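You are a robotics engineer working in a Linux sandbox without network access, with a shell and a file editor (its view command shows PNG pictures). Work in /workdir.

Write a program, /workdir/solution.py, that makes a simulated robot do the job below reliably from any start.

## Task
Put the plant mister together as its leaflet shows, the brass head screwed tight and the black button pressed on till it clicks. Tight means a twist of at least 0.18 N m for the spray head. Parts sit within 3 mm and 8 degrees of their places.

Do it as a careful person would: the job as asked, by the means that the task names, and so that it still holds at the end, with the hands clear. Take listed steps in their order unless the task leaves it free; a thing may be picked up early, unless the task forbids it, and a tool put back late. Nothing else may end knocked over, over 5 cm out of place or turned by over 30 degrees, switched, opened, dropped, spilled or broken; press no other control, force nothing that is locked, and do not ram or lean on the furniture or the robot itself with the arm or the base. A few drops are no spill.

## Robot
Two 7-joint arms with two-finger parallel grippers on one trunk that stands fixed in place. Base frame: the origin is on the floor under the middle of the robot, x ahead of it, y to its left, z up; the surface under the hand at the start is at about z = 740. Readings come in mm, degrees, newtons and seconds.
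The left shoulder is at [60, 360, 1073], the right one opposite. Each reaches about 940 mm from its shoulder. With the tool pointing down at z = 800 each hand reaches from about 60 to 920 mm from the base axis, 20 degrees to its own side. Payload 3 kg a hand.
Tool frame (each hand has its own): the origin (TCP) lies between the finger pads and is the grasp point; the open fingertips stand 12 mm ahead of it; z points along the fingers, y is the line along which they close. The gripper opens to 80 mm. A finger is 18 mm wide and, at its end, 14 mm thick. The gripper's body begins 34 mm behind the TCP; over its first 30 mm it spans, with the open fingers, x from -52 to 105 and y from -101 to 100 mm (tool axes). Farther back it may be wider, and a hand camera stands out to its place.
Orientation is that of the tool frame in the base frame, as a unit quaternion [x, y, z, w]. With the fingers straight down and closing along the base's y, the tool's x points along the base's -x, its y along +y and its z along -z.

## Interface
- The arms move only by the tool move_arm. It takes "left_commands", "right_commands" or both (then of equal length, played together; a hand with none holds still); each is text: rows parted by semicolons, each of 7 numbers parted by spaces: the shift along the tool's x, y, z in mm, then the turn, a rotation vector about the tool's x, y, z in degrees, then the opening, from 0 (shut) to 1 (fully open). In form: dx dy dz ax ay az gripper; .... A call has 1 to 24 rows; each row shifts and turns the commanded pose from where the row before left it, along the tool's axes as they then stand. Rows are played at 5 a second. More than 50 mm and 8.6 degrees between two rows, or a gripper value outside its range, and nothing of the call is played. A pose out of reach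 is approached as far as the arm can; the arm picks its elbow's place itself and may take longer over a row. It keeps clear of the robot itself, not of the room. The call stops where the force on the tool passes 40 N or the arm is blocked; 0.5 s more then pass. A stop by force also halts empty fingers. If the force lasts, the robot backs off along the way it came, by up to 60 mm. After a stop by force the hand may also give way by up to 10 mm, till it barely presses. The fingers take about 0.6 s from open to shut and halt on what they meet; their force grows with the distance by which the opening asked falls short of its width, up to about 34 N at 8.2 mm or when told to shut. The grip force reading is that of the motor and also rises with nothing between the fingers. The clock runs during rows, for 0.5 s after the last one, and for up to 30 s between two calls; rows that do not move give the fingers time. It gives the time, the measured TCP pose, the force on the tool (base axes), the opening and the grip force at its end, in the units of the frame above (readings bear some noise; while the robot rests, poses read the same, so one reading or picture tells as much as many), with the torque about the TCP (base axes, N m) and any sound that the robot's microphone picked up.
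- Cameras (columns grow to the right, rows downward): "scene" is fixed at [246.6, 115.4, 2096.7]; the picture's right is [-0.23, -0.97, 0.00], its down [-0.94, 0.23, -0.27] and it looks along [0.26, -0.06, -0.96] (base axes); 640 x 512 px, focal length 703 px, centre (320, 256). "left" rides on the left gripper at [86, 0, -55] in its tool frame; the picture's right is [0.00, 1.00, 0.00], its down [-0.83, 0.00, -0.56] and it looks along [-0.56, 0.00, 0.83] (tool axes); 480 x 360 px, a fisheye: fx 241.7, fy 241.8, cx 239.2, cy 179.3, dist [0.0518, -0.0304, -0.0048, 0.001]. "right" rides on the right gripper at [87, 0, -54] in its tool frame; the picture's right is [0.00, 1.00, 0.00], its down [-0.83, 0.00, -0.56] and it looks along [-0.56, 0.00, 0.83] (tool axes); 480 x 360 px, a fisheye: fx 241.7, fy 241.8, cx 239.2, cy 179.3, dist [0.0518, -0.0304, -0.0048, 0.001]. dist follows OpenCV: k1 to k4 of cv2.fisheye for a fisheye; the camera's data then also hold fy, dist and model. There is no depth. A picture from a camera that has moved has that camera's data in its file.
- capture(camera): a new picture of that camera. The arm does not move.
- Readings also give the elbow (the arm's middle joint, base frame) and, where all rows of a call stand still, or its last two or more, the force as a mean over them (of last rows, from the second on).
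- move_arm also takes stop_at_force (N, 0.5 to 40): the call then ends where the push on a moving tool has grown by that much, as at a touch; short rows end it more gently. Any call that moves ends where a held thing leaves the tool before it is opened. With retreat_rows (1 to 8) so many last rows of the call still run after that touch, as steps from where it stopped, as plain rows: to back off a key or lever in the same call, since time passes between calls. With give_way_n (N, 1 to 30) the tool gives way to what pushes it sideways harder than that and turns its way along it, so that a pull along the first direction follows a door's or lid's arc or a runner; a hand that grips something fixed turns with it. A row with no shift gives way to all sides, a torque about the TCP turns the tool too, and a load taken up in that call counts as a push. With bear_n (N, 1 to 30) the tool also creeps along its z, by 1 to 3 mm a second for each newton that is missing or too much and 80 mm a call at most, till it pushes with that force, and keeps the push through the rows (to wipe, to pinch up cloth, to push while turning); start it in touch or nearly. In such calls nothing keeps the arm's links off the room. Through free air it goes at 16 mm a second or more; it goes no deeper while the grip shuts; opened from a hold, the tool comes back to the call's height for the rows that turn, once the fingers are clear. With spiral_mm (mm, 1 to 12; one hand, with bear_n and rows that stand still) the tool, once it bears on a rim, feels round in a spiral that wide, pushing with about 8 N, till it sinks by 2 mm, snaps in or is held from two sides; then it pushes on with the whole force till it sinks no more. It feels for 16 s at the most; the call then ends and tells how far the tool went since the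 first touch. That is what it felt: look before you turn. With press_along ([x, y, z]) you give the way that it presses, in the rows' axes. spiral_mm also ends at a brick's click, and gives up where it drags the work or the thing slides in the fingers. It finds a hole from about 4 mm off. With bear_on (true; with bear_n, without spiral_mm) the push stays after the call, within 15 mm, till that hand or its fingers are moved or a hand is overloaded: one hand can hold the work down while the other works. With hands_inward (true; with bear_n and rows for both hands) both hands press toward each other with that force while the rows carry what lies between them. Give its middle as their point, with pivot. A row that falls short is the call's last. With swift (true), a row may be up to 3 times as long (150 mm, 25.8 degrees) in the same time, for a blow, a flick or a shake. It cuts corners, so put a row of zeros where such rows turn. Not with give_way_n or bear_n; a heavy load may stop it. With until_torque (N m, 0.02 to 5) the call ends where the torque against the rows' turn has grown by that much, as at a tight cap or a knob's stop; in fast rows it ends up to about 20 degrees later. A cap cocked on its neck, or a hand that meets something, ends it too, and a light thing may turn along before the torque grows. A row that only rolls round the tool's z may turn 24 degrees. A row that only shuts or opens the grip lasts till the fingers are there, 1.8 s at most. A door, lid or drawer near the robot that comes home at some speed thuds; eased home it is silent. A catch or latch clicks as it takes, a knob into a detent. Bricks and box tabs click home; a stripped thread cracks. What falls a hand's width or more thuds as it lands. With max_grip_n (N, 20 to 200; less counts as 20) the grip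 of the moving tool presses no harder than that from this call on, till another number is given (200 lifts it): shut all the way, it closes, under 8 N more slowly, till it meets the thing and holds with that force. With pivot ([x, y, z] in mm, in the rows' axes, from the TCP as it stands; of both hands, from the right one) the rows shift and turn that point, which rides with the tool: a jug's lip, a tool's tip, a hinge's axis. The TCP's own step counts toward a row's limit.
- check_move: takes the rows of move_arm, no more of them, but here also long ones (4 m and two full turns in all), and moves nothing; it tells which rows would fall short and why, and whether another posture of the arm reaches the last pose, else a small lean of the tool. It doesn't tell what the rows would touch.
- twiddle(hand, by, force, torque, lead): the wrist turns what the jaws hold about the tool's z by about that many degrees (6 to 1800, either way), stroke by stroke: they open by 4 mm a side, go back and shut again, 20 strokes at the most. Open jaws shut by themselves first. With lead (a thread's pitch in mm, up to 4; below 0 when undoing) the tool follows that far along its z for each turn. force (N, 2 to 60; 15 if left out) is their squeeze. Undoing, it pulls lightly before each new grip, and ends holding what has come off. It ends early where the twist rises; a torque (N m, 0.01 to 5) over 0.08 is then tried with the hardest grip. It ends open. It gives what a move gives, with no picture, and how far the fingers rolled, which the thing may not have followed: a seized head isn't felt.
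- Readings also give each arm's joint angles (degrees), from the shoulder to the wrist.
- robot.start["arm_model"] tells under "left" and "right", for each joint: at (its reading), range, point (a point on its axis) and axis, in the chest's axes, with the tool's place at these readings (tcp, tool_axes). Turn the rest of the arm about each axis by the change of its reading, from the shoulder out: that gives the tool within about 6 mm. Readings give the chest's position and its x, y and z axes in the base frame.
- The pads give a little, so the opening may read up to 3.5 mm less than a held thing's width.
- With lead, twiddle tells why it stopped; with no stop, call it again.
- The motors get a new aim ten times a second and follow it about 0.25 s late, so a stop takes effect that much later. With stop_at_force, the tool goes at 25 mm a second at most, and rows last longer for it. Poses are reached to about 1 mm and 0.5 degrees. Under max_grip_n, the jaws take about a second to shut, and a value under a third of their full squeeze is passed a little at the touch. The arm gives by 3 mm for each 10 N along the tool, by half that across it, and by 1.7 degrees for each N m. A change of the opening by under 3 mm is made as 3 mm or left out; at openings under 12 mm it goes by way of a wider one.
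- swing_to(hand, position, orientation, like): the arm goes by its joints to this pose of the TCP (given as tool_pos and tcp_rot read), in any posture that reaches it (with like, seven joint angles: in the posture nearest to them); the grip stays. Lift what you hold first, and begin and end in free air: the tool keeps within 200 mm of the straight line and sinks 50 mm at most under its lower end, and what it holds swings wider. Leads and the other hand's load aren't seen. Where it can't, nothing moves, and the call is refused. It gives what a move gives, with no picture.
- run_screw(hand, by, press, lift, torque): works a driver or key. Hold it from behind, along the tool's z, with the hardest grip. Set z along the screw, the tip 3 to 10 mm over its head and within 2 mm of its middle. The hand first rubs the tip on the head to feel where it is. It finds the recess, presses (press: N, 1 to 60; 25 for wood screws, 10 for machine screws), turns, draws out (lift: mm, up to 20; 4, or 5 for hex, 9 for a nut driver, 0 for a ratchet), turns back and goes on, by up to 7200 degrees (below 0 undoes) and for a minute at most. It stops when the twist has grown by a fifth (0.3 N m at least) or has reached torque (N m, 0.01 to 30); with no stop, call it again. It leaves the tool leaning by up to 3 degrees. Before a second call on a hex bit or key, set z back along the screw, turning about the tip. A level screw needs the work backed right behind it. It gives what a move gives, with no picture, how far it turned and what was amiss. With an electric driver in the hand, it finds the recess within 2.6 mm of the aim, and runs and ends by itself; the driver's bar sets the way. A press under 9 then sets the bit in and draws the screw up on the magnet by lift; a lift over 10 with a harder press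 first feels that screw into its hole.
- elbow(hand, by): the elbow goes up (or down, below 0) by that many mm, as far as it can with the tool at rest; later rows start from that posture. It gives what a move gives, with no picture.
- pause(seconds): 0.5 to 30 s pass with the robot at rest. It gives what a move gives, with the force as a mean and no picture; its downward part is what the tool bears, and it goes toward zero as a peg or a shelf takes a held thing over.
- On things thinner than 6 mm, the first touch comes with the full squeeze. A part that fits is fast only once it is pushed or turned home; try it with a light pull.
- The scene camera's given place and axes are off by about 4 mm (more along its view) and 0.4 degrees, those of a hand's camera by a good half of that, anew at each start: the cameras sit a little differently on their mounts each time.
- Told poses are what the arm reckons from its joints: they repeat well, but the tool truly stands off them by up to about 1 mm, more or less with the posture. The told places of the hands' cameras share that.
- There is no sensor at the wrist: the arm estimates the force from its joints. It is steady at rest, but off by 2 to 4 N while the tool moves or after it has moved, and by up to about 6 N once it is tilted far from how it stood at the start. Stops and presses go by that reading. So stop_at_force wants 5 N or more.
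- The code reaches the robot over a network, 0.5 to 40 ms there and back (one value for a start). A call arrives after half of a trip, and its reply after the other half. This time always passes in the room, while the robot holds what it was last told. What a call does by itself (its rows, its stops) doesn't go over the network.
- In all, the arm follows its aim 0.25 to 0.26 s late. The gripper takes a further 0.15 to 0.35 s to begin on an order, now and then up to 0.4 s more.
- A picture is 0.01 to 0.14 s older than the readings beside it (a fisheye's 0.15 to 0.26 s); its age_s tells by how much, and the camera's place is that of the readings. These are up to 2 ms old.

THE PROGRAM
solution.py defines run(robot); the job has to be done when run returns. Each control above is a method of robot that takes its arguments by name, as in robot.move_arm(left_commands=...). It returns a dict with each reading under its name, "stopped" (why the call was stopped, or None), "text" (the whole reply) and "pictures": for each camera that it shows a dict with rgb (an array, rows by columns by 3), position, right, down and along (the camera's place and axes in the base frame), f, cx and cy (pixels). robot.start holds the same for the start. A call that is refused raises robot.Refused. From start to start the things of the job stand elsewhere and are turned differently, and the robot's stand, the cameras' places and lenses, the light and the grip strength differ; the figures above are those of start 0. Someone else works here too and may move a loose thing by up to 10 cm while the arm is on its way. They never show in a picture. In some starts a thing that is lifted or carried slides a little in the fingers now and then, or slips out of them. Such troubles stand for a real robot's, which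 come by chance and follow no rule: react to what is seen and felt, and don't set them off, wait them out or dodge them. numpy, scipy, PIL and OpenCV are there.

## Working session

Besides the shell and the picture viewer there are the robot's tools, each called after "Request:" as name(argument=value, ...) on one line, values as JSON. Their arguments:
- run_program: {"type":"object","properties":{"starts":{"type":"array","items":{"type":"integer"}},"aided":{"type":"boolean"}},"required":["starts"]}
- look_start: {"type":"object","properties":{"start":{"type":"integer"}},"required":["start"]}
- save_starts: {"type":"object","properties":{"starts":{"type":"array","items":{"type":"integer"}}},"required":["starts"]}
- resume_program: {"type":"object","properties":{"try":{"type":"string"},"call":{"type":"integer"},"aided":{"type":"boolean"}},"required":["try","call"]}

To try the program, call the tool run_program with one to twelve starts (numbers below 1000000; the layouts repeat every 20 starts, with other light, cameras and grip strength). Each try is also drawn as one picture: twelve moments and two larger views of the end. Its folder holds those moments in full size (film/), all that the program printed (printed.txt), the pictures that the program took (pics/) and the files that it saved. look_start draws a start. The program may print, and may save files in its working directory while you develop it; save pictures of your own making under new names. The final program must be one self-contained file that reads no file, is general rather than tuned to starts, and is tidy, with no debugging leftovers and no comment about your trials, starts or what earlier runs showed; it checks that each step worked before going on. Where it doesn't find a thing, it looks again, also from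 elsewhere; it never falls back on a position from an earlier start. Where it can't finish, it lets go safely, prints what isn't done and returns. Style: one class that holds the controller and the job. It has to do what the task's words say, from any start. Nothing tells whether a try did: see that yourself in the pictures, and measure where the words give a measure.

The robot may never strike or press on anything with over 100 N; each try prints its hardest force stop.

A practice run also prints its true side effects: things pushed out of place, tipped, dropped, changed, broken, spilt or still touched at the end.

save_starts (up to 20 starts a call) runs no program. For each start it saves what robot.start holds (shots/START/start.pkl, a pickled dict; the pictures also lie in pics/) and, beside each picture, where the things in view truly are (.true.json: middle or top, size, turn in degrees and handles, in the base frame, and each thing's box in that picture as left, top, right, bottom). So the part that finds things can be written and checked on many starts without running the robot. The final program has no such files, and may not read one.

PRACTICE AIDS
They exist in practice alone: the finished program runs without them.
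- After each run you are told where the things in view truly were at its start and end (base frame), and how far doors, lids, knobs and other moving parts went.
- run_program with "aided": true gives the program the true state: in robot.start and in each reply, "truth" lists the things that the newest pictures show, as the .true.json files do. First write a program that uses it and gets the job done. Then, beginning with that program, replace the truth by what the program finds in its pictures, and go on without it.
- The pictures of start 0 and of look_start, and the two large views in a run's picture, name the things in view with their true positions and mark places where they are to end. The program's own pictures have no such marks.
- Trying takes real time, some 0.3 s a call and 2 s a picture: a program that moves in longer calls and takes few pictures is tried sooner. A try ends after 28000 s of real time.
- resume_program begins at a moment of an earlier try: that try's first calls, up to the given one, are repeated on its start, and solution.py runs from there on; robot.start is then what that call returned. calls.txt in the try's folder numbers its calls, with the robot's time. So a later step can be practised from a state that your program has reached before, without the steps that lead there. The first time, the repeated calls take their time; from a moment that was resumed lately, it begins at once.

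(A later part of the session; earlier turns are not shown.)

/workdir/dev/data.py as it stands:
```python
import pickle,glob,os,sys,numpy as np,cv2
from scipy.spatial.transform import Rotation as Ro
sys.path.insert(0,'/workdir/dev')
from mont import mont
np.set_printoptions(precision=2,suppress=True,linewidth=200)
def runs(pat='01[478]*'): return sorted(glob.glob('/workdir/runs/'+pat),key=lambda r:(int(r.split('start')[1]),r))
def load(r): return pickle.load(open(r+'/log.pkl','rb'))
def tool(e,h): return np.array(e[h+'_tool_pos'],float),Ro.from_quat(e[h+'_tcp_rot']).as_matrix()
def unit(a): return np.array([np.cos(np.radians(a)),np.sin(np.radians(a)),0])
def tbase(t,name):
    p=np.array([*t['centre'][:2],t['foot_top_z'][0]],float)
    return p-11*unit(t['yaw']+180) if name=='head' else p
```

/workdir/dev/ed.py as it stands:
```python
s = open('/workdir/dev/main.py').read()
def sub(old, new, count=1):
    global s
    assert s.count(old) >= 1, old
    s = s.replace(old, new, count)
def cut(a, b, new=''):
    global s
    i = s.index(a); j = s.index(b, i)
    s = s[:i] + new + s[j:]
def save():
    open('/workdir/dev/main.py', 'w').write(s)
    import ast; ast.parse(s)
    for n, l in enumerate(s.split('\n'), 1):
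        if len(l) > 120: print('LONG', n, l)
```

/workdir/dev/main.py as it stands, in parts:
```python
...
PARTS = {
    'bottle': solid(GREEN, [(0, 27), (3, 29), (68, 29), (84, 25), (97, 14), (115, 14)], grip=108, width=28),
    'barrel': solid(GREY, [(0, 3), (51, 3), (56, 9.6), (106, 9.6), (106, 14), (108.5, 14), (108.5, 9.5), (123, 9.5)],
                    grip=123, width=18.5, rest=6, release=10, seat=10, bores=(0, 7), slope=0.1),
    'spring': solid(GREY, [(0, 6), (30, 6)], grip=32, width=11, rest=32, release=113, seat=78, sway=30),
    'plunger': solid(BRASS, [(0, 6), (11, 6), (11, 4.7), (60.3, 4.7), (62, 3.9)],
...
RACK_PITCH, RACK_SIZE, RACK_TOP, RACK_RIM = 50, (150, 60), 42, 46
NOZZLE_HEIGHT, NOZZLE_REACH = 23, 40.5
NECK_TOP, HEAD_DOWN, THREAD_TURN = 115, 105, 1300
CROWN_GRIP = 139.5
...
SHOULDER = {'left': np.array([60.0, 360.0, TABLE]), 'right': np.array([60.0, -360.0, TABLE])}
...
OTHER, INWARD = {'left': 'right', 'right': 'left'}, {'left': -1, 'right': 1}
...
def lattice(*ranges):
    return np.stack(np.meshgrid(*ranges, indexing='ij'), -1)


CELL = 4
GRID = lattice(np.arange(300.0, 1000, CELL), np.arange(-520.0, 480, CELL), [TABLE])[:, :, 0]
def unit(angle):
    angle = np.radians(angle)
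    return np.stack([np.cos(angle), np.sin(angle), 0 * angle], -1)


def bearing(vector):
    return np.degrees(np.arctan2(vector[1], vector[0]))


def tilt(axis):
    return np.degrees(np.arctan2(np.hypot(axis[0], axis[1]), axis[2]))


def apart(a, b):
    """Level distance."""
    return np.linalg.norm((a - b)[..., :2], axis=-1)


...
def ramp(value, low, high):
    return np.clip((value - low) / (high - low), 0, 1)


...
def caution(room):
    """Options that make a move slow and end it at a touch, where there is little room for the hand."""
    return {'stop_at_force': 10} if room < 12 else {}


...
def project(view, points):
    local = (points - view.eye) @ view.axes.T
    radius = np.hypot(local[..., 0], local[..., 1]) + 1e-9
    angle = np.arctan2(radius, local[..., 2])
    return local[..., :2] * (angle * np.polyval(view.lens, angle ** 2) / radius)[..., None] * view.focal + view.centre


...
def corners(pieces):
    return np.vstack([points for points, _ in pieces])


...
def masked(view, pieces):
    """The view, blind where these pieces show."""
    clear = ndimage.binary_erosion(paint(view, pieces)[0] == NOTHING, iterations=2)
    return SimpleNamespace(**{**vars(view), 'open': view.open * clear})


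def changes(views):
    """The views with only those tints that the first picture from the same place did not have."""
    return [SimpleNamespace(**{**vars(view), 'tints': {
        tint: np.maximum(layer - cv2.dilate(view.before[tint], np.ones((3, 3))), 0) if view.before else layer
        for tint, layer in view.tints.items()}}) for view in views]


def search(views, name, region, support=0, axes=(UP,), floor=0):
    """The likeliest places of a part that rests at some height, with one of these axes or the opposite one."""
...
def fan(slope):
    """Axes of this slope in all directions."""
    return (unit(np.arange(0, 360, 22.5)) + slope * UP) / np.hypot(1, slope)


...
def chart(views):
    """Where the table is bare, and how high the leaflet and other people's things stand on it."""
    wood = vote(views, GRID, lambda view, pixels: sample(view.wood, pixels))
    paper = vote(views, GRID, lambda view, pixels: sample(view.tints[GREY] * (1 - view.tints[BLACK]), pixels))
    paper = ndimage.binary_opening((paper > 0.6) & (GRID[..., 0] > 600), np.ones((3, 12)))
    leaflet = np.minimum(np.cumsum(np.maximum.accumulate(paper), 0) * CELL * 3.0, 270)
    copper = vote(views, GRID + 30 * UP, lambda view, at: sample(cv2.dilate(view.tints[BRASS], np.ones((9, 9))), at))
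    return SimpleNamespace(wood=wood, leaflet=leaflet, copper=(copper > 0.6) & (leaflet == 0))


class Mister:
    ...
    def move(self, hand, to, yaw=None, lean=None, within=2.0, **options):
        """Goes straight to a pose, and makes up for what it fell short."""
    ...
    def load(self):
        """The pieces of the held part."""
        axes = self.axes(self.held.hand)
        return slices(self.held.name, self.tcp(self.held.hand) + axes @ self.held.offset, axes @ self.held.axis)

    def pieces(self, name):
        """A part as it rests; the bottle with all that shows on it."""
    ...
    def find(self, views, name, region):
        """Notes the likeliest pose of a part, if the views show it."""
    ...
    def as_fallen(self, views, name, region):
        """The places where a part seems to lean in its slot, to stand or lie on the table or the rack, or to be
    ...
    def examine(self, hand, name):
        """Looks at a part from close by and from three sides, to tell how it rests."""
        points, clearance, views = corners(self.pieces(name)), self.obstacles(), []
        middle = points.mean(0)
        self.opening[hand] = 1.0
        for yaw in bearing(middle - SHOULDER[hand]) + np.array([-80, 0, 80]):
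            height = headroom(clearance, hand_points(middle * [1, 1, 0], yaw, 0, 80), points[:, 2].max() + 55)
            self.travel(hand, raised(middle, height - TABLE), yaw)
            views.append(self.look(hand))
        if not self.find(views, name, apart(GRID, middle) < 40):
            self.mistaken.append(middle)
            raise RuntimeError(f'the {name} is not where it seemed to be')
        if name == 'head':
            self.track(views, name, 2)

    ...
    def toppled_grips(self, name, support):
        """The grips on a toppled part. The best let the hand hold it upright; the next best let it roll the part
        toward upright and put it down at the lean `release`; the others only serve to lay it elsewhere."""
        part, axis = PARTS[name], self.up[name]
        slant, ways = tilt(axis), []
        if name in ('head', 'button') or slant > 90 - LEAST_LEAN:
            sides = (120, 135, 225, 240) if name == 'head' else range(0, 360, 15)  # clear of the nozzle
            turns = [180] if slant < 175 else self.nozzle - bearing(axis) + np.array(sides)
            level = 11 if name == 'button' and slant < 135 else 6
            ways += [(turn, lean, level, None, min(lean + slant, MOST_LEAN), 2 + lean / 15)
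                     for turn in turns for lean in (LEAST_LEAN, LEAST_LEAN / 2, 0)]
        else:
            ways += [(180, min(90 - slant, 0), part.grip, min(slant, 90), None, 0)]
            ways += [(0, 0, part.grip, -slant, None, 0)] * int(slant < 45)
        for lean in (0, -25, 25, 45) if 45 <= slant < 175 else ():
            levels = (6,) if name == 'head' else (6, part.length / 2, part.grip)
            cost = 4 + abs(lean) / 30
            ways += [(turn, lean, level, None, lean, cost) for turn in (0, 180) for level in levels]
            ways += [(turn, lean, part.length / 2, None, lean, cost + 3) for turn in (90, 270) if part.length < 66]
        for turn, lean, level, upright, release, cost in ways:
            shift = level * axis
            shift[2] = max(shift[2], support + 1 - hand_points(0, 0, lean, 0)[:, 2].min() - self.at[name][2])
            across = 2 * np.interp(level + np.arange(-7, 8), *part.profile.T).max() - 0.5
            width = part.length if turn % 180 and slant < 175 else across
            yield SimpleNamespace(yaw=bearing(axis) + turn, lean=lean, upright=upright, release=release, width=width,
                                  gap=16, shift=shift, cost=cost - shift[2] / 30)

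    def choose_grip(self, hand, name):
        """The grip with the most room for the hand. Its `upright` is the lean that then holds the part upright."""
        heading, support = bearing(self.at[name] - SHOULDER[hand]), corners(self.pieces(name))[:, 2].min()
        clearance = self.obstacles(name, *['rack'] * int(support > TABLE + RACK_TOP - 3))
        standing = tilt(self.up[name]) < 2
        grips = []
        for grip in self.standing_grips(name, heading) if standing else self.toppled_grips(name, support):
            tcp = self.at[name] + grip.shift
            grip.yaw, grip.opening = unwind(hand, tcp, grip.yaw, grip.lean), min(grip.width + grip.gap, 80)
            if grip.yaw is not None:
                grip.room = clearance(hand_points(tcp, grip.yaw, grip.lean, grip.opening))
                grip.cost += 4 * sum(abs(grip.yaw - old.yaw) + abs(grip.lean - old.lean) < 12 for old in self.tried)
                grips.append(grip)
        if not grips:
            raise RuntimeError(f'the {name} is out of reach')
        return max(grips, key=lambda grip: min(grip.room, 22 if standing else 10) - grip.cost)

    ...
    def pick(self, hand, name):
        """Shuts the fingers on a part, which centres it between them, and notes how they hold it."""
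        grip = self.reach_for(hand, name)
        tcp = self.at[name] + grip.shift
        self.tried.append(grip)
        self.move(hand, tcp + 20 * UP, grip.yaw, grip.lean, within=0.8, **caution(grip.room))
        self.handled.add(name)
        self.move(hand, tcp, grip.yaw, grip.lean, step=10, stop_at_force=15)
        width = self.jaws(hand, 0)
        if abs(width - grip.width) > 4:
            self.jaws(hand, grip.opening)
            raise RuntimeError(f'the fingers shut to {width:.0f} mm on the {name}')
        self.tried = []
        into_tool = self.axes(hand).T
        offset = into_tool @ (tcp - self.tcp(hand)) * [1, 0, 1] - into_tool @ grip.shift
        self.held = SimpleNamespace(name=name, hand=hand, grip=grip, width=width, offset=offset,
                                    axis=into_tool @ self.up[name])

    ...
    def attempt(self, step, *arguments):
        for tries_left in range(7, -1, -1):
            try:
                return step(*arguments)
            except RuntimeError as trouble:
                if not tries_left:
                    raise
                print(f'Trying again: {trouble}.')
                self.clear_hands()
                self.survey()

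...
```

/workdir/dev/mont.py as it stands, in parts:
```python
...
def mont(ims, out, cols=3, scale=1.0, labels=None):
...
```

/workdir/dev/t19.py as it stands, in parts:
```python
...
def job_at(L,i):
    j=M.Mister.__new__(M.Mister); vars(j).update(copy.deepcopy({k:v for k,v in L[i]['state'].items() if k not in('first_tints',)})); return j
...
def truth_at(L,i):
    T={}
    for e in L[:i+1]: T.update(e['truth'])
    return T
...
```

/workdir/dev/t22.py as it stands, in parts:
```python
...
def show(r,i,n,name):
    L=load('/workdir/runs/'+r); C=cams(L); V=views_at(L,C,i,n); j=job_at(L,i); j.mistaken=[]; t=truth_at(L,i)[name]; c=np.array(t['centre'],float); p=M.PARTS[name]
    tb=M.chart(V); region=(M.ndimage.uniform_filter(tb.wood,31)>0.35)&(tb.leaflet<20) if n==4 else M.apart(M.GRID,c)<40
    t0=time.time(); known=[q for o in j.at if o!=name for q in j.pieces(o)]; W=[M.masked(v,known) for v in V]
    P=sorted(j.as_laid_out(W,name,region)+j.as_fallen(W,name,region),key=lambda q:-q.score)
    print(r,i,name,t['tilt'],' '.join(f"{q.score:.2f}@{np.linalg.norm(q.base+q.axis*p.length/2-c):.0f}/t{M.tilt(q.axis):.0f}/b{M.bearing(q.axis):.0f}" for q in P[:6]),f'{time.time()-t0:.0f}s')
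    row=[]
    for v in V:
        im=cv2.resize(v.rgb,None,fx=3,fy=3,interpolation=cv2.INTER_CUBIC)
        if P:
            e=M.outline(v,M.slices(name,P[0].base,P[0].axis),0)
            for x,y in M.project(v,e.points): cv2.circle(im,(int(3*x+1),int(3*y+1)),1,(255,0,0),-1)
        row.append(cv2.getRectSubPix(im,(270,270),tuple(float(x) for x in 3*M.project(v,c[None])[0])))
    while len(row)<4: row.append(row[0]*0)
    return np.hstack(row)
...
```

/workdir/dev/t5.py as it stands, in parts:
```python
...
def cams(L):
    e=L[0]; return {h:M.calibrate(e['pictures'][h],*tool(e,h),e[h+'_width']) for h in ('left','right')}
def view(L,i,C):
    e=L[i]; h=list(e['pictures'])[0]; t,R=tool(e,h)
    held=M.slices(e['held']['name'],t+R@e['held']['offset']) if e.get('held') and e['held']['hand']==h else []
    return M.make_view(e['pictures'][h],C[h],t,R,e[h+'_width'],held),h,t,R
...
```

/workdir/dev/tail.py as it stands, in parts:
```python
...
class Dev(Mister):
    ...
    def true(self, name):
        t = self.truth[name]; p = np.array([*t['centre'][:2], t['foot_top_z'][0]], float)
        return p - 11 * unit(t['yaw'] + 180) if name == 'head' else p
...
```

View /tmp/a.png

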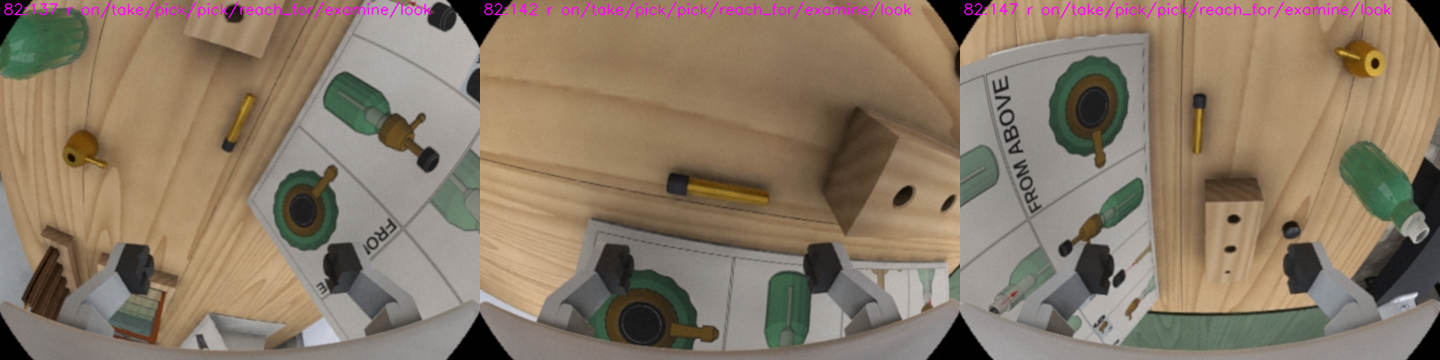

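```bash
cd /workdir; cat mkloop.sh mkdrop.sh; cat dev/drop.py 2>/dev/null | head -80; cat dev/loop.py 2>/dev/null | head -80; cat dev/t19.py | head -40; cat runs/037_start67/dev.txt | head -12
```

```text
#!/bin/sh
cat /workdir/dev/main.py /workdir/dev/tail.py /workdir/dev/loop.py > /workdir/solution.py
echo "REPEAT = 3; SEED, HEIGHT, SIDE, LEAN, PEEK = 0, (50, 110), (5, 25), (0, 0), False; $1" >> /workdir/solution.py
#!/bin/sh
cat /workdir/dev/main.py /workdir/dev/tail.py /workdir/dev/drop.py > /workdir/solution.py
echo "SKIP = (); SEED, HEIGHT, SIDE, LEAN, PEEK = 0, (50, 110), (5, 25), (0, 0), False; $1" >> /workdir/solution.py


class Drop(Dev):
    def __init__(self, robot):
        super().__init__(robot)
        self.rng = np.random.default_rng(int(self.tcp('left').sum() * 10) + SEED); self.todo = set(DROPS)
    def carry(self, goal, yaw):
        name, hand = self.held.name, self.held.hand
        if name in self.todo:
            self.todo.remove(name); h = self.rng.uniform(*HEIGHT)
            self.move(hand, self.tcp(hand) + h * UP, step=25)
            self.glide(hand, self.tcp(hand) + self.rng.uniform(*SIDE) * unit(bearing(goal - self.tcp(hand)) + self.rng.uniform(-60, 60)), lean=self.rng.uniform(*LEAN))
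            self.jaws(hand, self.width(hand) + 25); self.call(self.robot.pause, seconds=2); self.held = None
            raise RuntimeError(f'{name} dropped')
        super().carry(goal, yaw)
    def attempt(self, step, *a):
        if a and a[0] in SKIP: return
        return super().attempt(step, *a)
    def screw(self):
        if not PEEK: return
        super().screw()

def run(robot):
    job = Drop(robot)
    try:
        job.run()
        job.verdict()
    finally:
        pickle.dump(job.log, open('log.pkl', 'wb'))
        open('dev.txt', 'w').write('\n'.join(job.lines) + '\n')


class Loop(Dev):
    def toss(self):
        hand, name = self.held.hand, self.held.name
        spots = self.free_spots(name); spots = spots[(apart(spots, SHOULDER[hand]) < 680) & (spots[:, 0] > 540)]
        spot = spots[self.rng.integers(min(len(spots), 40))]
        yaw = bearing(spot - SHOULDER[hand]) + 105 * INWARD[hand]; lean = self.rng.uniform(*LEAN)
        self.travel(hand, raised(spot, 270), yaw); self.glide(hand, self.tcp(hand), lean=lean if name not in RACKED else self.held.grip.upright + lean)
        h = headroom(self.obstacles(name), hand_points(spot * [1, 1, 0], yaw, lean, 60), TABLE + self.rng.uniform(*HEIGHT))
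        self.glide(hand, raised(spot, h - TABLE + (PARTS[name].grip * 0.8 if name in RACKED else 0)))
        self.jaws(hand, self.width(hand) + 25); self.call(self.robot.pause, seconds=2); self.held = None
        self.clear_hands(); self.survey()
        self.say('TOSSED', name, self.truth[name]['tilt'], self.truth[name]['centre'])
    def run(self):
        self.rng = np.random.default_rng(int(self.tcp('left').sum() * 10) + SEED)
        self.survey()
        for name in DROPS:
            try:
                self.attempt(self.take, name)
                for _ in range(REPEAT):
                    try: self.toss()
                    except RuntimeError as e:
                        if 'left the tool' not in str(e): raise
                        print('slip'); self.clear_hands(); self.survey()
                    n = len(self.log); self.attempt(self.take, name); print(name, 'retaken after', len(self.log) - n, 'calls, true tilt', self.truth[name]['tilt'], 'upright', self.held.grip.upright)
                    self.say('RETAKEN', name, self.truth[name]['tilt'])
            except RuntimeError as e:
                print('FAILED', name, e); self.clear_hands(); return
            if name in RACKED:
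                self.lower(*self.aim()); hand = self.held.hand; self.stack[name] = PARTS[name].seat; del self.at[name]; self.let_go(60); self.move(hand, self.tcp(hand), lean=0)
            self.clear_hands()

def run(robot):
    job = Loop(robot)
    try:
        job.run()
    finally:
        pickle.dump(job.log, open('log.pkl', 'wb'))
        open('dev.txt', 'w').write('\n'.join(job.lines) + '\n')
from t5 import *
import copy
def job_at(L,i):
    j=M.Mister.__new__(M.Mister); vars(j).update(copy.deepcopy({k:v for k,v in L[i]['state'].items() if k not in('first_tints',)})); return j
def views_at(L,C,i,n):
    allc=[k for k,e in enumerate(L) if e['kind']=='capture']; caps=[k for k in allc if k<=i][-n:]
    V=[view(L,k,C)[0] for k in caps]
    if n==4:
        for v,k in zip(V,allc): v.before=view(L,k,C)[0].tints
    return V
def truth_at(L,i):
    T={}
    for e in L[:i+1]: T.update(e['truth'])
    return T
if __name__=='__main__':
  ims=[]
  for r,i,n,name in (('031_start1',48,4,'barrel'),('031_start1',183,4,'spring'),('031_start2',70,4,'barrel'),('031_start8',51,4,'barrel'),('031_start8',67,3,'barrel'),('031_start5',217,4,'spring')):
    L=load('/workdir/runs/'+r); C=cams(L); V=views_at(L,C,i,n); j=job_at(L,i); c=np.array(truth_at(L,i)[name]['centre'],float); p=M.PARTS[name]
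    tb=M.chart(V); region=(M.ndimage.uniform_filter(tb.wood,31)>0.35)&(tb.leaflet<20) if n==4 else M.apart(M.GRID,c)<40
    A=M.unit(np.arange(0,360,22.5))+p.slope*M.UP
    P=M.search(V,name,region,0,(M.UP,-M.UP))+M.search(M.changes(V),name,region,0,A)
    print(r,i,name,' '.join(f"{q.score:.2f}@{M.apart(q.base+q.axis*p.length/2,c):.0f}/t{M.tilt(q.axis):.0f}" for q in sorted(P,key=lambda q:-q.score)[:7]))
    row=[cv2.resize(cv2.getRectSubPix(v.rgb,(130,130),tuple(float(x) for x in M.project(v,c[None])[0])),(170,170)) for v in V]
    ims.append(np.hstack(row))
  mont(ims,'/tmp/a.png',cols=2)
14 survey None {'bottle': 0, 'barrel': 1, 'spring': 1, 'plunger': 0, 'head': 1, 'button': 1} nozzle -1.0
25 pick right bottle w 28.0 inhand err [-0.5 -0.   0. ]
45 find bottle 4 True tilt 0 b 0 true 0 err [ 0.1 -0.5  0.5] at [ 598. -100.  797.]
45 survey None {'bottle': 0, 'barrel': 1, 'spring': 1, 'plunger': 0, 'head': 1, 'button': 1} nozzle -3.0
59 find bottle 3 True tilt 0 b 0 true 0 err [0.2 0.1 0.5] at [ 598. -100.  797.]
59 grip right bottle yaw 14 lean 0 upright 0 release None w 28 room 30
64 pick right bottle w 27.8 inhand err [-0.2  0.  -0. ]
84 pick right barrel w 18.2 inhand err [-1.3 -1.5 -1. ]
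88 aim barrel err [-0.  -0.2] inhand err [-0.6 -1.9 -0.2]
91 lowered barrel calls 3 stops 0
96 sits barrel True 0.68 0.8 true 10.0 0
108 pick right spring w 10.9 inhand err [-0.7 -0.2  0. ]
```

```bash
cd /workdir/dev; python3 - <<'E'
from ed import *
sub("return max(grips, key=lambda grip: min(grip.room, 22 if standing else 10) - grip.cost)",
    "return max(grips, key=lambda grip: min(grip.room, 22 if standing else 10) - grip.cost - 10 * (grip.room < 3))")
sub("self.move(hand, tcp, grip.yaw, grip.lean, step=10, stop_at_force=15)",
    "self.move(hand, tcp, grip.yaw, grip.lean, step=2 if caution(grip.room) else 10, stop_at_force=15)")
sub("for tries_left in range(7, -1, -1):","for tries_left in reversed(range(12)):")
save()
E
grep -E "find|survey" ../runs/036_start61/dev.txt ../runs/036_start62/dev.txt | head -20; cat t5.py | head -30
```

```text
../runs/036_start61/dev.txt:14 survey None {'bottle': 0, 'barrel': 1, 'spring': 1, 'plunger': 1, 'head': 1, 'button': 2} nozzle 1.0
../runs/036_start61/dev.txt:48 find barrel 4 True tilt 127 b 38 true 136 err [-62.2 -15.1  -9.1] at [858. 243. 790.]
../runs/036_start61/dev.txt:48 survey None {'bottle': 1, 'barrel': 111, 'spring': 2, 'plunger': 2, 'head': 1, 'button': 2} nozzle 1.0
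../runs/036_start61/dev.txt:64 find barrel 3 False tilt 127 b 38 true 136 err [-62.2 -15.1  -9.1] at [858. 243. 790.]
../runs/036_start61/dev.txt:83 find barrel 4 True tilt 128 b 36 true 136 err [-61.9 -16.1  -9.2] at [858. 243. 790.]
../runs/036_start61/dev.txt:83 survey None {'bottle': 0, 'barrel': 111, 'spring': 1, 'plunger': 1, 'head': 1, 'button': 2} nozzle 1.0
../runs/036_start61/dev.txt:100 find barrel 3 False tilt 128 b 36 true 136 err [-61.9 -16.1  -9.2] at [858. 243. 790.]
../runs/036_start61/dev.txt:119 find barrel 4 True tilt 135 b 10 true 136 err [-62.5  -0.   -7.1] at [858. 243. 790.]
../runs/036_start61/dev.txt:119 survey None {'bottle': 0, 'barrel': 105, 'spring': 2, 'plunger': 1, 'head': 1, 'button': 2} nozzle 1.0
../runs/036_start61/dev.txt:135 find barrel 3 False tilt 135 b 10 true 136 err [-62.5  -0.   -7.1] at [858. 243. 790.]
../runs/036_start61/dev.txt:153 find barrel 4 True tilt 128 b 41 true 136 err [-64.3 -20.3  -2.9] at [858. 243. 790.]
../runs/036_start61/dev.txt:153 survey None {'bottle': 1, 'barrel': 113, 'spring': 1, 'plunger': 1, 'head': 1, 'button': 1} nozzle 1.0
../runs/036_start61/dev.txt:168 find barrel 3 False tilt 128 b 41 true 136 err [-64.3 -20.3  -2.9] at [858. 243. 790.]
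../runs/036_start61/dev.txt:186 find barrel 4 True tilt 127 b 46 true 136 err [-57.9 -22.4  -8.9] at [858. 243. 790.]
../runs/036_start61/dev.txt:186 survey None {'bottle': 0, 'barrel': 109, 'spring': 2, 'plunger': 1, 'head': 1, 'button': 1} nozzle 1.0
../runs/036_start61/dev.txt:201 find barrel 3 False tilt 127 b 46 true 136 err [-57.9 -22.4  -8.9] at [858. 243. 790.]
../runs/036_start61/dev.txt:220 find barrel 4 True tilt 121 b 13 true 136 err [-68.8  -2.8 -20.9] at [858. 243. 790.]
../runs/036_start61/dev.txt:220 survey None {'bottle': 0, 'barrel': 121, 'spring': 1, 'plunger': 1, 'head': 1, 'button': 1} nozzle 1.0
../runs/036_start61/dev.txt:235 find barrel 3 False tilt 121 b 13 true 136 err [-68.8  -2.8 -20.9] at [858. 243. 790.]
../runs/036_start61/dev.txt:255 find barrel 4 True tilt 117 b 15 true 136 err [-73.9  -5.5 -15.4] at [858. 243. 790.]
import sys; sys.path.insert(0,'/workdir/dev')
from data import *
import main as M
from types import SimpleNamespace
def cams(L):
    e=L[0]; return {h:M.calibrate(e['pictures'][h],*tool(e,h),e[h+'_width']) for h in ('left','right')}
def view(L,i,C):
    e=L[i]; h=list(e['pictures'])[0]; t,R=tool(e,h)
    held=M.slices(e['held']['name'],t+R@e['held']['offset']) if e.get('held') and e['held']['hand']==h else []
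    return M.make_view(e['pictures'][h],C[h],t,R,e[h+'_width'],held),h,t,R
if __name__=='__main__':
  for r in sys.argv[1:]:
    L=load('/workdir/runs/'+r); C=cams(L); print(r,{h:c.mount for h,c in C.items()})
    for i,e in enumerate(L):
        if e['kind']=='capture' and 'over_head' in e['tag']:
            v,h,t,R=view(L,i,C); tb=tbase(e['truth']['bottle'],'bottle'); th=tbase(e['truth']['head'],'head'); tp=tbase(e['truth']['plunger'],'plunger')
            st=e['stack']; out=[]
            for names,floor in ((list(st),0),(['bottle'],0),(['plunger','head'],0),(['plunger'],146),(['head'],0)):
                model=lambda b:[p for n in names for p in M.slices(n,b+st[n]*M.UP,False)]
                b,s=M.fit([v],model,e['at']['bottle'],(6,6,0),floor); out.append(f"{(R.T@(b-tb))[:2]}{s:.2f}")
            print(i,*out,'hd',(R.T@(th-tb))[:2],'pl',(R.T@(tp-tb))[:2])
```

```bash
cd /workdir/dev; cat > t25.py <<'E'
from t19 import *
import time
def V_at(L,C,i,n):
    allc=[k for k,e in enumerate(L) if e['kind']=='capture']; caps=[k for k in allc if k<=i][-n:]
    V=[view(L,k,C)[0] for k in caps]
    if n==4:
        for v,k in zip(V,allc): v.first=view(L,k,C)[0]; v.before=v.first.tints
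    return V
def changed(v):
    k=np.ones((3,3)); b=v.first.colour
    now=v.colour-np.median((v.colour-b)[v.open>0.5],0)
    return np.linalg.norm(now-np.clip(now,cv2.erode(b,k),cv2.dilate(b,k)),axis=-1)
if __name__=='__main__':
  ims=[]
  for r,i in (('036_start61',48),('036_start62',None),('031_start2',70)):
    L=load('/workdir/runs/'+r); C=cams(L)
    if i is None: i=[int(l.split()[0]) for l in open('/workdir/runs/'+r+'/dev.txt') if 'survey' in l][1]
    V=V_at(L,C,i,4); c=np.array(truth_at(L,i)['barrel']['centre'],float); print(r,i,truth_at(L,i)['barrel'])
    row=[]
    for v in V:
        at=tuple(float(x) for x in M.project(v,c[None])[0])
        d=(M.ramp(changed(v),0.02,0.12)*255).astype(np.uint8)
        for im in (v.rgb,np.dstack([d]*3)): row.append(cv2.resize(cv2.getRectSubPix(im,(110,110),at),(198,198)))
    ims.append(np.hstack(row))
  mont(ims,'/tmp/a.png',cols=1)
E
python3 t25.py
```

```text
036_start61 48 {'name': 'pump barrel', 'centre': [858.0, 243.0, 790.0], 'size': [27.0, 27.0, 122.0], 'yaw': -110.0, 'tilt': 136, 'foot_top_z': [734.0, 846.0]}
036_start62 67 {'name': 'pump barrel', 'centre': [764.0, 3.0, 792.0], 'size': [27.0, 27.0, 122.0], 'yaw': -104.0, 'tilt': 140, 'foot_top_z': [733.0, 851.0]}
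031_start2 70 {'name': 'pump barrel', 'centre': [763.0, -27.0, 793.0], 'size': [27.0, 27.0, 122.0], 'yaw': -86.0, 'tilt': 140, 'foot_top_z': [736.0, 849.0]}
```

View /tmp/a.png

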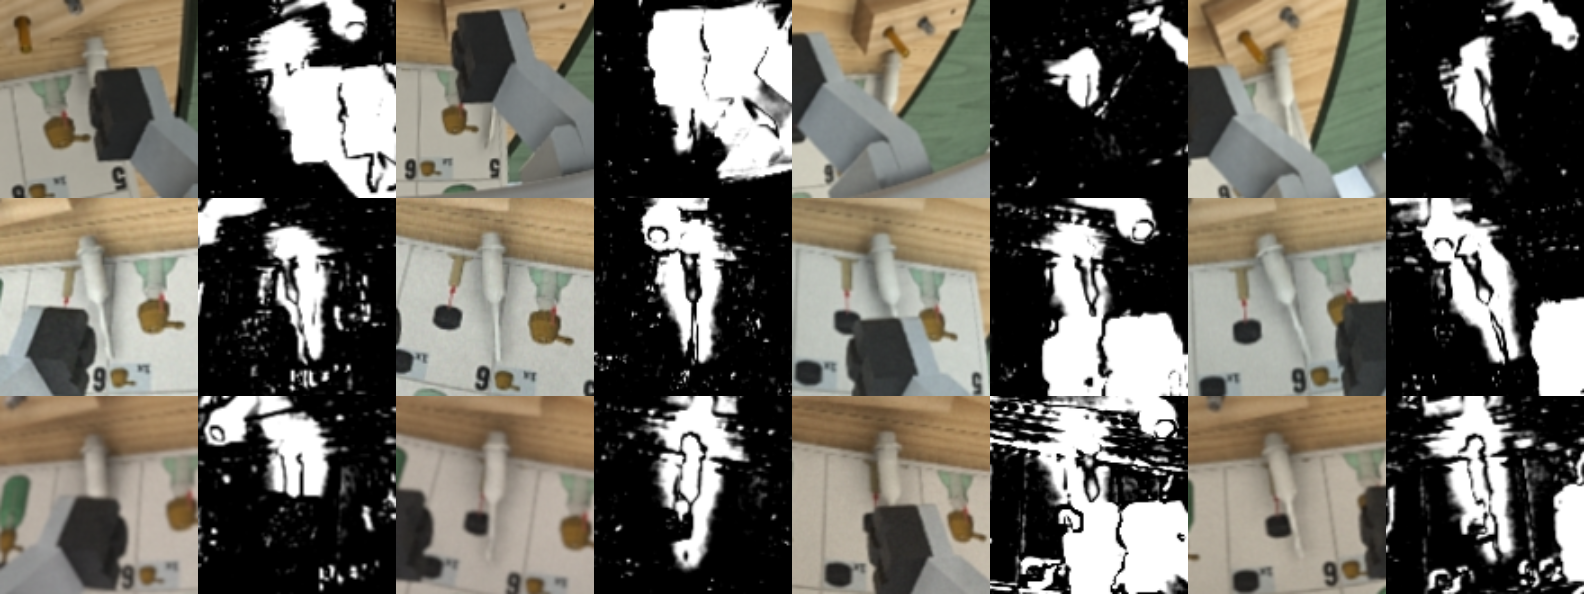

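```bash
cd /workdir/dev; cat > t26.py <<'E'
from t25 import *
p=M.PARTS['barrel']
def fmt(P,c): return ' '.join(f"{q.score:.2f}@{np.linalg.norm(q.base+q.axis*p.length/2-c):.0f}/t{M.tilt(q.axis):.0f}/b{M.bearing(q.axis):.0f}" for q in sorted(P,key=lambda q:-q.score)[:5])
for r,i,n in (('036_start61',48,4),('036_start61',64,3),('036_start62',67,4),('031_start2',70,4)):
    L=load('/workdir/runs/'+r); C=cams(L); V=V_at(L,C,i,n); j=job_at(L,i); j.mistaken=[]; c=np.array(truth_at(L,i)['barrel']['centre'],float)
    tb=M.chart(V); region=(M.ndimage.uniform_filter(tb.wood,31)>0.3)&(tb.leaflet<20) if n==4 else M.apart(M.GRID,c)<40
    known=[q for o in j.at if o!='barrel' for q in j.pieces(o)]; W=[M.masked(v,known) for v in V]
    print(r,i,'old',fmt(j.as_fallen(W,'barrel',region),c))
    big=M.ndimage.binary_dilation(region,iterations=12)
    for s in (-0.55,-1.15,1.15): print('  ',s,fmt(M.search(M.changes(W),'barrel',big,0,M.fan(s)),c))
E
python3 t26.py
```

```text
036_start61 48 old 0.52@65/t127/b38 0.42@391/t180/b0 0.29@732/t0/b0
   -0.55 0.52@65/t127/b38 0.24@65/t135/b-48 0.22@37/t104/b-142 0.16@54/t109/b-153 0.09@27/t110/b30
   -1.15 0.56@62/t134/b26 0.27@28/t164/b-128 0.25@39/t166/b-24 0.16@53/t132/b159
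   1.15 0.19@61/t33/b165 0.13@46/t23/b-160 0.13@58/t41/b-8 0.04@39/t46/b-64 0.03@25/t30/b39
036_start61 64 old 0.48@1/t136/b173
   -0.55 0.48@1/t136/b173 0.25@54/t132/b-99 0.21@73/t118/b44 0.21@75/t126/b10 0.19@29/t131/b-1
   -1.15 0.49@1/t136/b174 0.39@62/t145/b2 0.28@63/t157/b-86 0.24@35/t131/b112 0.23@11/t155/b38
   1.15 0.12@29/t36/b-25 0.10@30/t43/b-133 0.09@25/t41/b124 0.08@60/t51/b7 0.06@36/t34/b66
036_start62 67 old 0.38@62/t140/b39 0.32@60/t145/b-11
   -0.55 0.38@62/t140/b39 0.32@60/t145/b-11 0.27@30/t140/b141 0.06@56/t119/b-75 0.06@58/t91/b168
   -1.15 0.37@58/t143/b-8 0.11@56/t161/b-148
   1.15 0.14@50/t45/b-127 0.10@52/t44/b69 0.07@27/t40/b-31 0.06@103/t37/b57 0.05@65/t61/b-94
031_start2 70 old 
   -0.55 0.21@57/t142/b35 0.19@52/t137/b-50 0.15@43/t110/b127 0.11@25/t110/b168 0.05@59/t76/b162
   -1.15 0.23@59/t142/b36 0.21@11/t150/b-168 0.18@59/t142/b-36 0.07@217/t133/b42 0.06@209/t144/b71
   1.15 0.07@52/t33/b-147 0.05@62/t44/b26 0.02@213/t24/b49 0.01@198/t60/b-178
```

```bash
cd /workdir/dev; grep -E "find" ../runs/036_start62/dev.txt | head; cat > t27.py <<'E'
from t25 import *
p=M.PARTS['barrel']
def fmt(P,c): return ' '.join(f"{q.score:.2f}@{np.linalg.norm(q.base+q.axis*p.length/2-c):.0f}/t{M.tilt(q.axis):.0f}/b{M.bearing(q.axis):.0f}" for q in sorted(P,key=lambda q:-q.score)[:5])
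for r in ('036_start61','036_start62'):
  L=load('/workdir/runs/'+r); C=cams(L)
  for i in [int(l.split()[0]) for l in open('/workdir/runs/'+r+'/dev.txt') if 'find barrel 3' in l][:4]:
    V=V_at(L,C,i,3); j=job_at(L,i); j.mistaken=[]; c=np.array(truth_at(L,i)['barrel']['centre'],float)
    mid=M.corners(j.pieces('barrel')).mean(0)
    known=[q for o in j.at if o!='barrel' for q in j.pieces(o)]; W=[M.masked(v,known) for v in V]
    region=M.apart(M.GRID,mid)<86
    print(r,i,round(M.apart(mid,c)),fmt(j.as_fallen(W,'barrel',region),c))
    print('     ',fmt(M.search(W,'barrel',region,0,M.fan(-1.15)),c))
E
python3 t27.py
```

```text
67 find barrel 4 True tilt 140 b 39 true 140 err [-54.7 -29.3  -2.7] at [764.   3. 792.]
81 find barrel 3 False tilt 140 b 39 true 140 err [-54.7 -29.3  -2.7] at [764.   3. 792.]
98 find barrel 4 True tilt 180 b 0 true 140 err [-30.7 -10.2   9.5] at [764.   3. 792.]
112 find barrel 3 False tilt 180 b 0 true 140 err [-30.7 -10.2   9.5] at [764.   3. 792.]
131 find barrel 4 True tilt 142 b -8 true 140 err [-65.3  -3.2  -4.9] at [764.   3. 792.]
148 find barrel 3 False tilt 142 b -8 true 140 err [-65.3  -3.2  -4.9] at [764.   3. 792.]
166 find barrel 4 True tilt 154 b -18 true 140 err [-51.4  -3.3  -0.3] at [764.   3. 792.]
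181 find barrel 3 False tilt 154 b -18 true 140 err [-51.4  -3.3  -0.3] at [764.   3. 792.]
201 find barrel 4 True tilt 150 b -38 true 140 err [-54.8   7.9  -3.8] at [764.   3. 792.]
217 find barrel 3 False tilt 150 b -38 true 140 err [-54.8   7.9  -3.8] at [764.   3. 792.]
036_start61 64 61 0.48@1/t136/b173
      0.49@1/t136/b174 0.39@62/t145/b2 0.28@63/t157/b-86 0.23@11/t155/b38 0.14@53/t146/b25
036_start61 100 61 0.45@1/t136/b173
      0.45@7/t144/b172 0.30@58/t139/b2 0.26@54/t136/b-98 0.19@22/t147/b8 0.19@51/t150/b9
036_start61 135 60 0.46@1/t137/b173
      0.46@2/t139/b173 0.40@62/t147/b-3 0.27@64/t156/b-103 0.19@26/t145/b31 0.16@54/t148/b20
036_start61 168 64 0.45@1/t136/b174
      0.48@4/t141/b171 0.36@61/t146/b2 0.26@50/t136/b-96 0.20@23/t149/b1 0.14@50/t145/b17
036_start62 81 59 
      0.35@11/t152/b-172 0.32@56/t147/b30 0.20@83/t142/b113 0.18@109/t143/b-28 0.16@25/t152/b-25
036_start62 112 32 
      0.38@23/t162/b159 0.33@49/t151/b26 0.32@71/t126/b98 0.26@98/t156/b-84 0.25@30/t151/b-35
036_start62 148 63 0.37@5/t135/b-160
      0.39@2/t141/b-161 0.31@54/t146/b-21 0.19@25/t143/b35 0.04@65/t150/b157
036_start62 181 50 0.36@10/t130/b-163 0.35@35/t180/b0
      0.39@6/t147/b-157 0.35@51/t150/b-22 0.26@86/t157/b71 0.25@71/t133/b103 0.25@45/t138/b-102
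```

```bash
cd /workdir/dev; cat > t28.py <<'E'
from t19 import *
import json,glob
for r in ('037_start82','037_start79','037_start68','037_start66','037_start83','037_start72'):
    L=load('/workdir/runs/'+r); lay=int(r.split('start')[1])%20; T=None
    for f in glob.glob(f'/workdir/shots/{lay}/pics/*.true.json'):
        d=json.load(open(f)); d=d if isinstance(d,list) else d.get('things',d)
        for t in d:
            if 'leaflet' in t['name']: T=t
    if T is None: print(r,'none'); continue
    tb=L[40]['state']['table']; c=np.array(T['centre']); n=M.unit(T['yaw']+90); w=M.unit(T['yaw'])
    first=np.argmax(tb.leaflet>0,0); cols=np.nonzero(first)[0]; P=M.GRID[first[cols],cols]
    d=(P-c)@n+T['size'][1]/2; s=(P-c)@w
    print(r,T['centre'],T['size'],T['yaw'],T.get('tilt'),'side',s.min().round(),s.max().round(),'edge',d[::8].round())
E
python3 t28.py
```

```text
037_start82 none
037_start79 none
037_start68 none
037_start66 [896.0, -92.0, 873.0] [420.0, 193.0, 265.0] -82.0 0 side -212.0 209.0 edge [ 3.  3.  3.  4.  1.  1.  1.  6.  2. -1. -0. -0.  4.  9.]
037_start83 none
037_start72 none
```

```bash
cd /workdir; grep -ho "mister leaflet middle[^;]*" -r runs/*start*2/*.txt runs/*start2/*.txt 2>/dev/null | sort | uniq -c | head; cd dev; cat > t29.py <<'E'
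from t19 import *
L=load('/workdir/runs/037_start82'); tb=L[40]['state']['table']
first=np.argmax(tb.leaflet>0,0); cols=np.nonzero(first)[0]; P=M.GRID[first[cols],cols]; print(P[::8,:2].T)
for i in range(len(L)):
    e=L[i]
    if e['stopped'] and 'force' in e['stopped'] or i in (297,335,187):
        t,R=tool(e,'right'); pts=t+M.lattice([-22,22],[-101,101],[-110,-35]).reshape(-1,3)@R.T
        edge=np.interp(pts[:,1],P[:,1],P[:,0]); back=pts[:,0]-edge; k=np.argmax(back-(pts[:,2]-740)/1.37)
        print(i,bool(e['stopped']),t,'corner',pts[k],'behind',round(back[k]),'height',round(pts[k,2]-740),'slope',round((pts[k,2]-740)/back[k],2))
E
python3 t29.py
```

```text
[[ 768.  748.  748.  748.  748.  748.  752.  752.  752.  752.  752.  756.  756.  756.  792.]
 [-316. -284. -252. -220. -188. -156. -124.  -92.  -60.  -28.    4.   36.   68.  100.  132.]]
51 True [ 500.  -179.6  848.8] corner [ 541.21 -274.37  883.86] behind -207 height 144 slope -0.7
151 True [ 695.3 -235.5  776.4] corner [ 796.38 -214.26  811.62] behind 48 height 72 slope 1.48
187 False [ 696.2 -180.8  773.5] corner [ 797.18 -158.43  808.33] behind 49 height 68 slope 1.39
189 True [ 698.  -181.8  770.7] corner [ 798.67 -159.52  806.45] behind 51 height 66 slope 1.31
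225 True [ 695.7 -235.3  765.3] corner [ 796.58 -213.49  800.76] behind 49 height 61 slope 1.25
261 True [ 696.  -180.6  769.2] corner [ 797.04 -146.15  791.87] behind 49 height 52 slope 1.06
297 False [ 695.6 -182.3  755.7] corner [ 796.22 -217.78  778.63] behind 48 height 39 slope 0.8
335 False [ 696.1 -211.3  755.8] corner [ 733.55 -111.21  777.92] behind -18 height 38 slope -2.06
```

```bash
cd /workdir/dev; python3 - <<'E'
from ed import *
sub("if not self.find(views, name, apart(GRID, middle) < 40):","if not self.find(views, name, apart(GRID, middle) < max(0.7 * PARTS[name].length, 40)):")
sub("* CELL * 3.0, 270)","* CELL * LEAFLET_SLOPE, 270)")
sub("NOZZLE_HEIGHT, NOZZLE_REACH = 23, 40.5\n","LEAFLET_SLOPE = 1.7\nNOZZLE_HEIGHT, NOZZLE_REACH = 23, 40.5\n")
sub("""            ways += [(turn, lean, part.length / 2, None, lean, cost + 3) for turn in (90, 270) if part.length < 66]
""","""            skewed = (50, 130, 230, 310) if name == 'barrel' else (90, 270) if part.length < 66 else ()
            ways += [(turn, lean, part.length * (0.7 if turn % 90 else 0.5), None, lean, cost + 3) for turn in skewed]
""")
sub("""            across = 2 * np.interp(level + np.arange(-7, 8), *part.profile.T).max() - 0.5
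            width = part.length if turn % 180 and slant < 175 else across
""","""            width = 2 * np.interp(level + np.arange(-7, 8), *part.profile.T).max() - 0.5
            if turn % 180 and slant < 175:
                cosine, sine = abs(unit(turn)[:2])
                width = (width + 18 * sine) / cosine if turn % 90 else part.length
""")
save()
s=open('loop.py').read()
s=s.replace("        yaw = bearing(spot - SHOULDER[hand]) + 105 * INWARD[hand];","""        if NEAR:
            first = np.argmax(self.table.leaflet > 0, 0); cols = np.nonzero(first)[0][12:-12]; P = GRID[first[cols], cols] - [self.rng.uniform(*NEAR), 0, 0]
            P = P[apart(P, SHOULDER[hand]) < 760]
            others = [b for o, b in self.at.items() if o != name] + [self.rack.centre + d * unit(self.rack.yaw) for d in (-65, 0, 65)]
            spot = P[np.argmax(np.min([apart(P, o) for o in others], 0))]
        yaw = bearing(spot - SHOULDER[hand]) + 105 * INWARD[hand] if not NEAR else 95 * INWARD[hand];""")
open('loop.py','w').write(s)
E
cd ..; sed -i 's/echo "REPEAT = 3;/echo "NEAR = None; REPEAT = 3;/' mkloop.sh; ./mkloop.sh "DROPS=['barrel']; HEIGHT=(10,20); LEAN=(80,88); REPEAT=1; NEAR=(25,50)"; grep -n "def toppled_grips" -A34 dev/main.py | tail -20
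```

```text
760-            levels = (6,) if name == 'head' else (6, part.length / 2, part.grip)
761-            cost = 4 + abs(lean) / 30
762-            ways += [(turn, lean, level, None, lean, cost) for turn in (0, 180) for level in levels]
763-            skewed = (50, 130, 230, 310) if name == 'barrel' else (90, 270) if part.length < 66 else ()
764-            ways += [(turn, lean, part.length * (0.7 if turn % 90 else 0.5), None, lean, cost + 3) for turn in skewed]
765-        for turn, lean, level, upright, release, cost in ways:
766-            shift = level * axis
767-            shift[2] = max(shift[2], support + 1 - hand_points(0, 0, lean, 0)[:, 2].min() - self.at[name][2])
768-            width = 2 * np.interp(level + np.arange(-7, 8), *part.profile.T).max() - 0.5
769-            if turn % 180 and slant < 175:
770-                cosine, sine = abs(unit(turn)[:2])
771-                width = (width + 18 * sine) / cosine if turn % 90 else part.length
772-            yield SimpleNamespace(yaw=bearing(axis) + turn, lean=lean, upright=upright, release=release, width=width,
773-                                  gap=16, shift=shift, cost=cost - shift[2] / 30)
774-
775-    def choose_grip(self, hand, name):
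776-        """The grip with the most room for the hand. Its `upright` is the lean that then holds the part upright."""
777-        heading, support = bearing(self.at[name] - SHOULDER[hand]), corners(self.pieces(name))[:, 2].min()
778-        clearance = self.obstacles(name, *['rack'] * int(support > TABLE + RACK_TOP - 3))
779-        standing = tilt(self.up[name]) < 2
```

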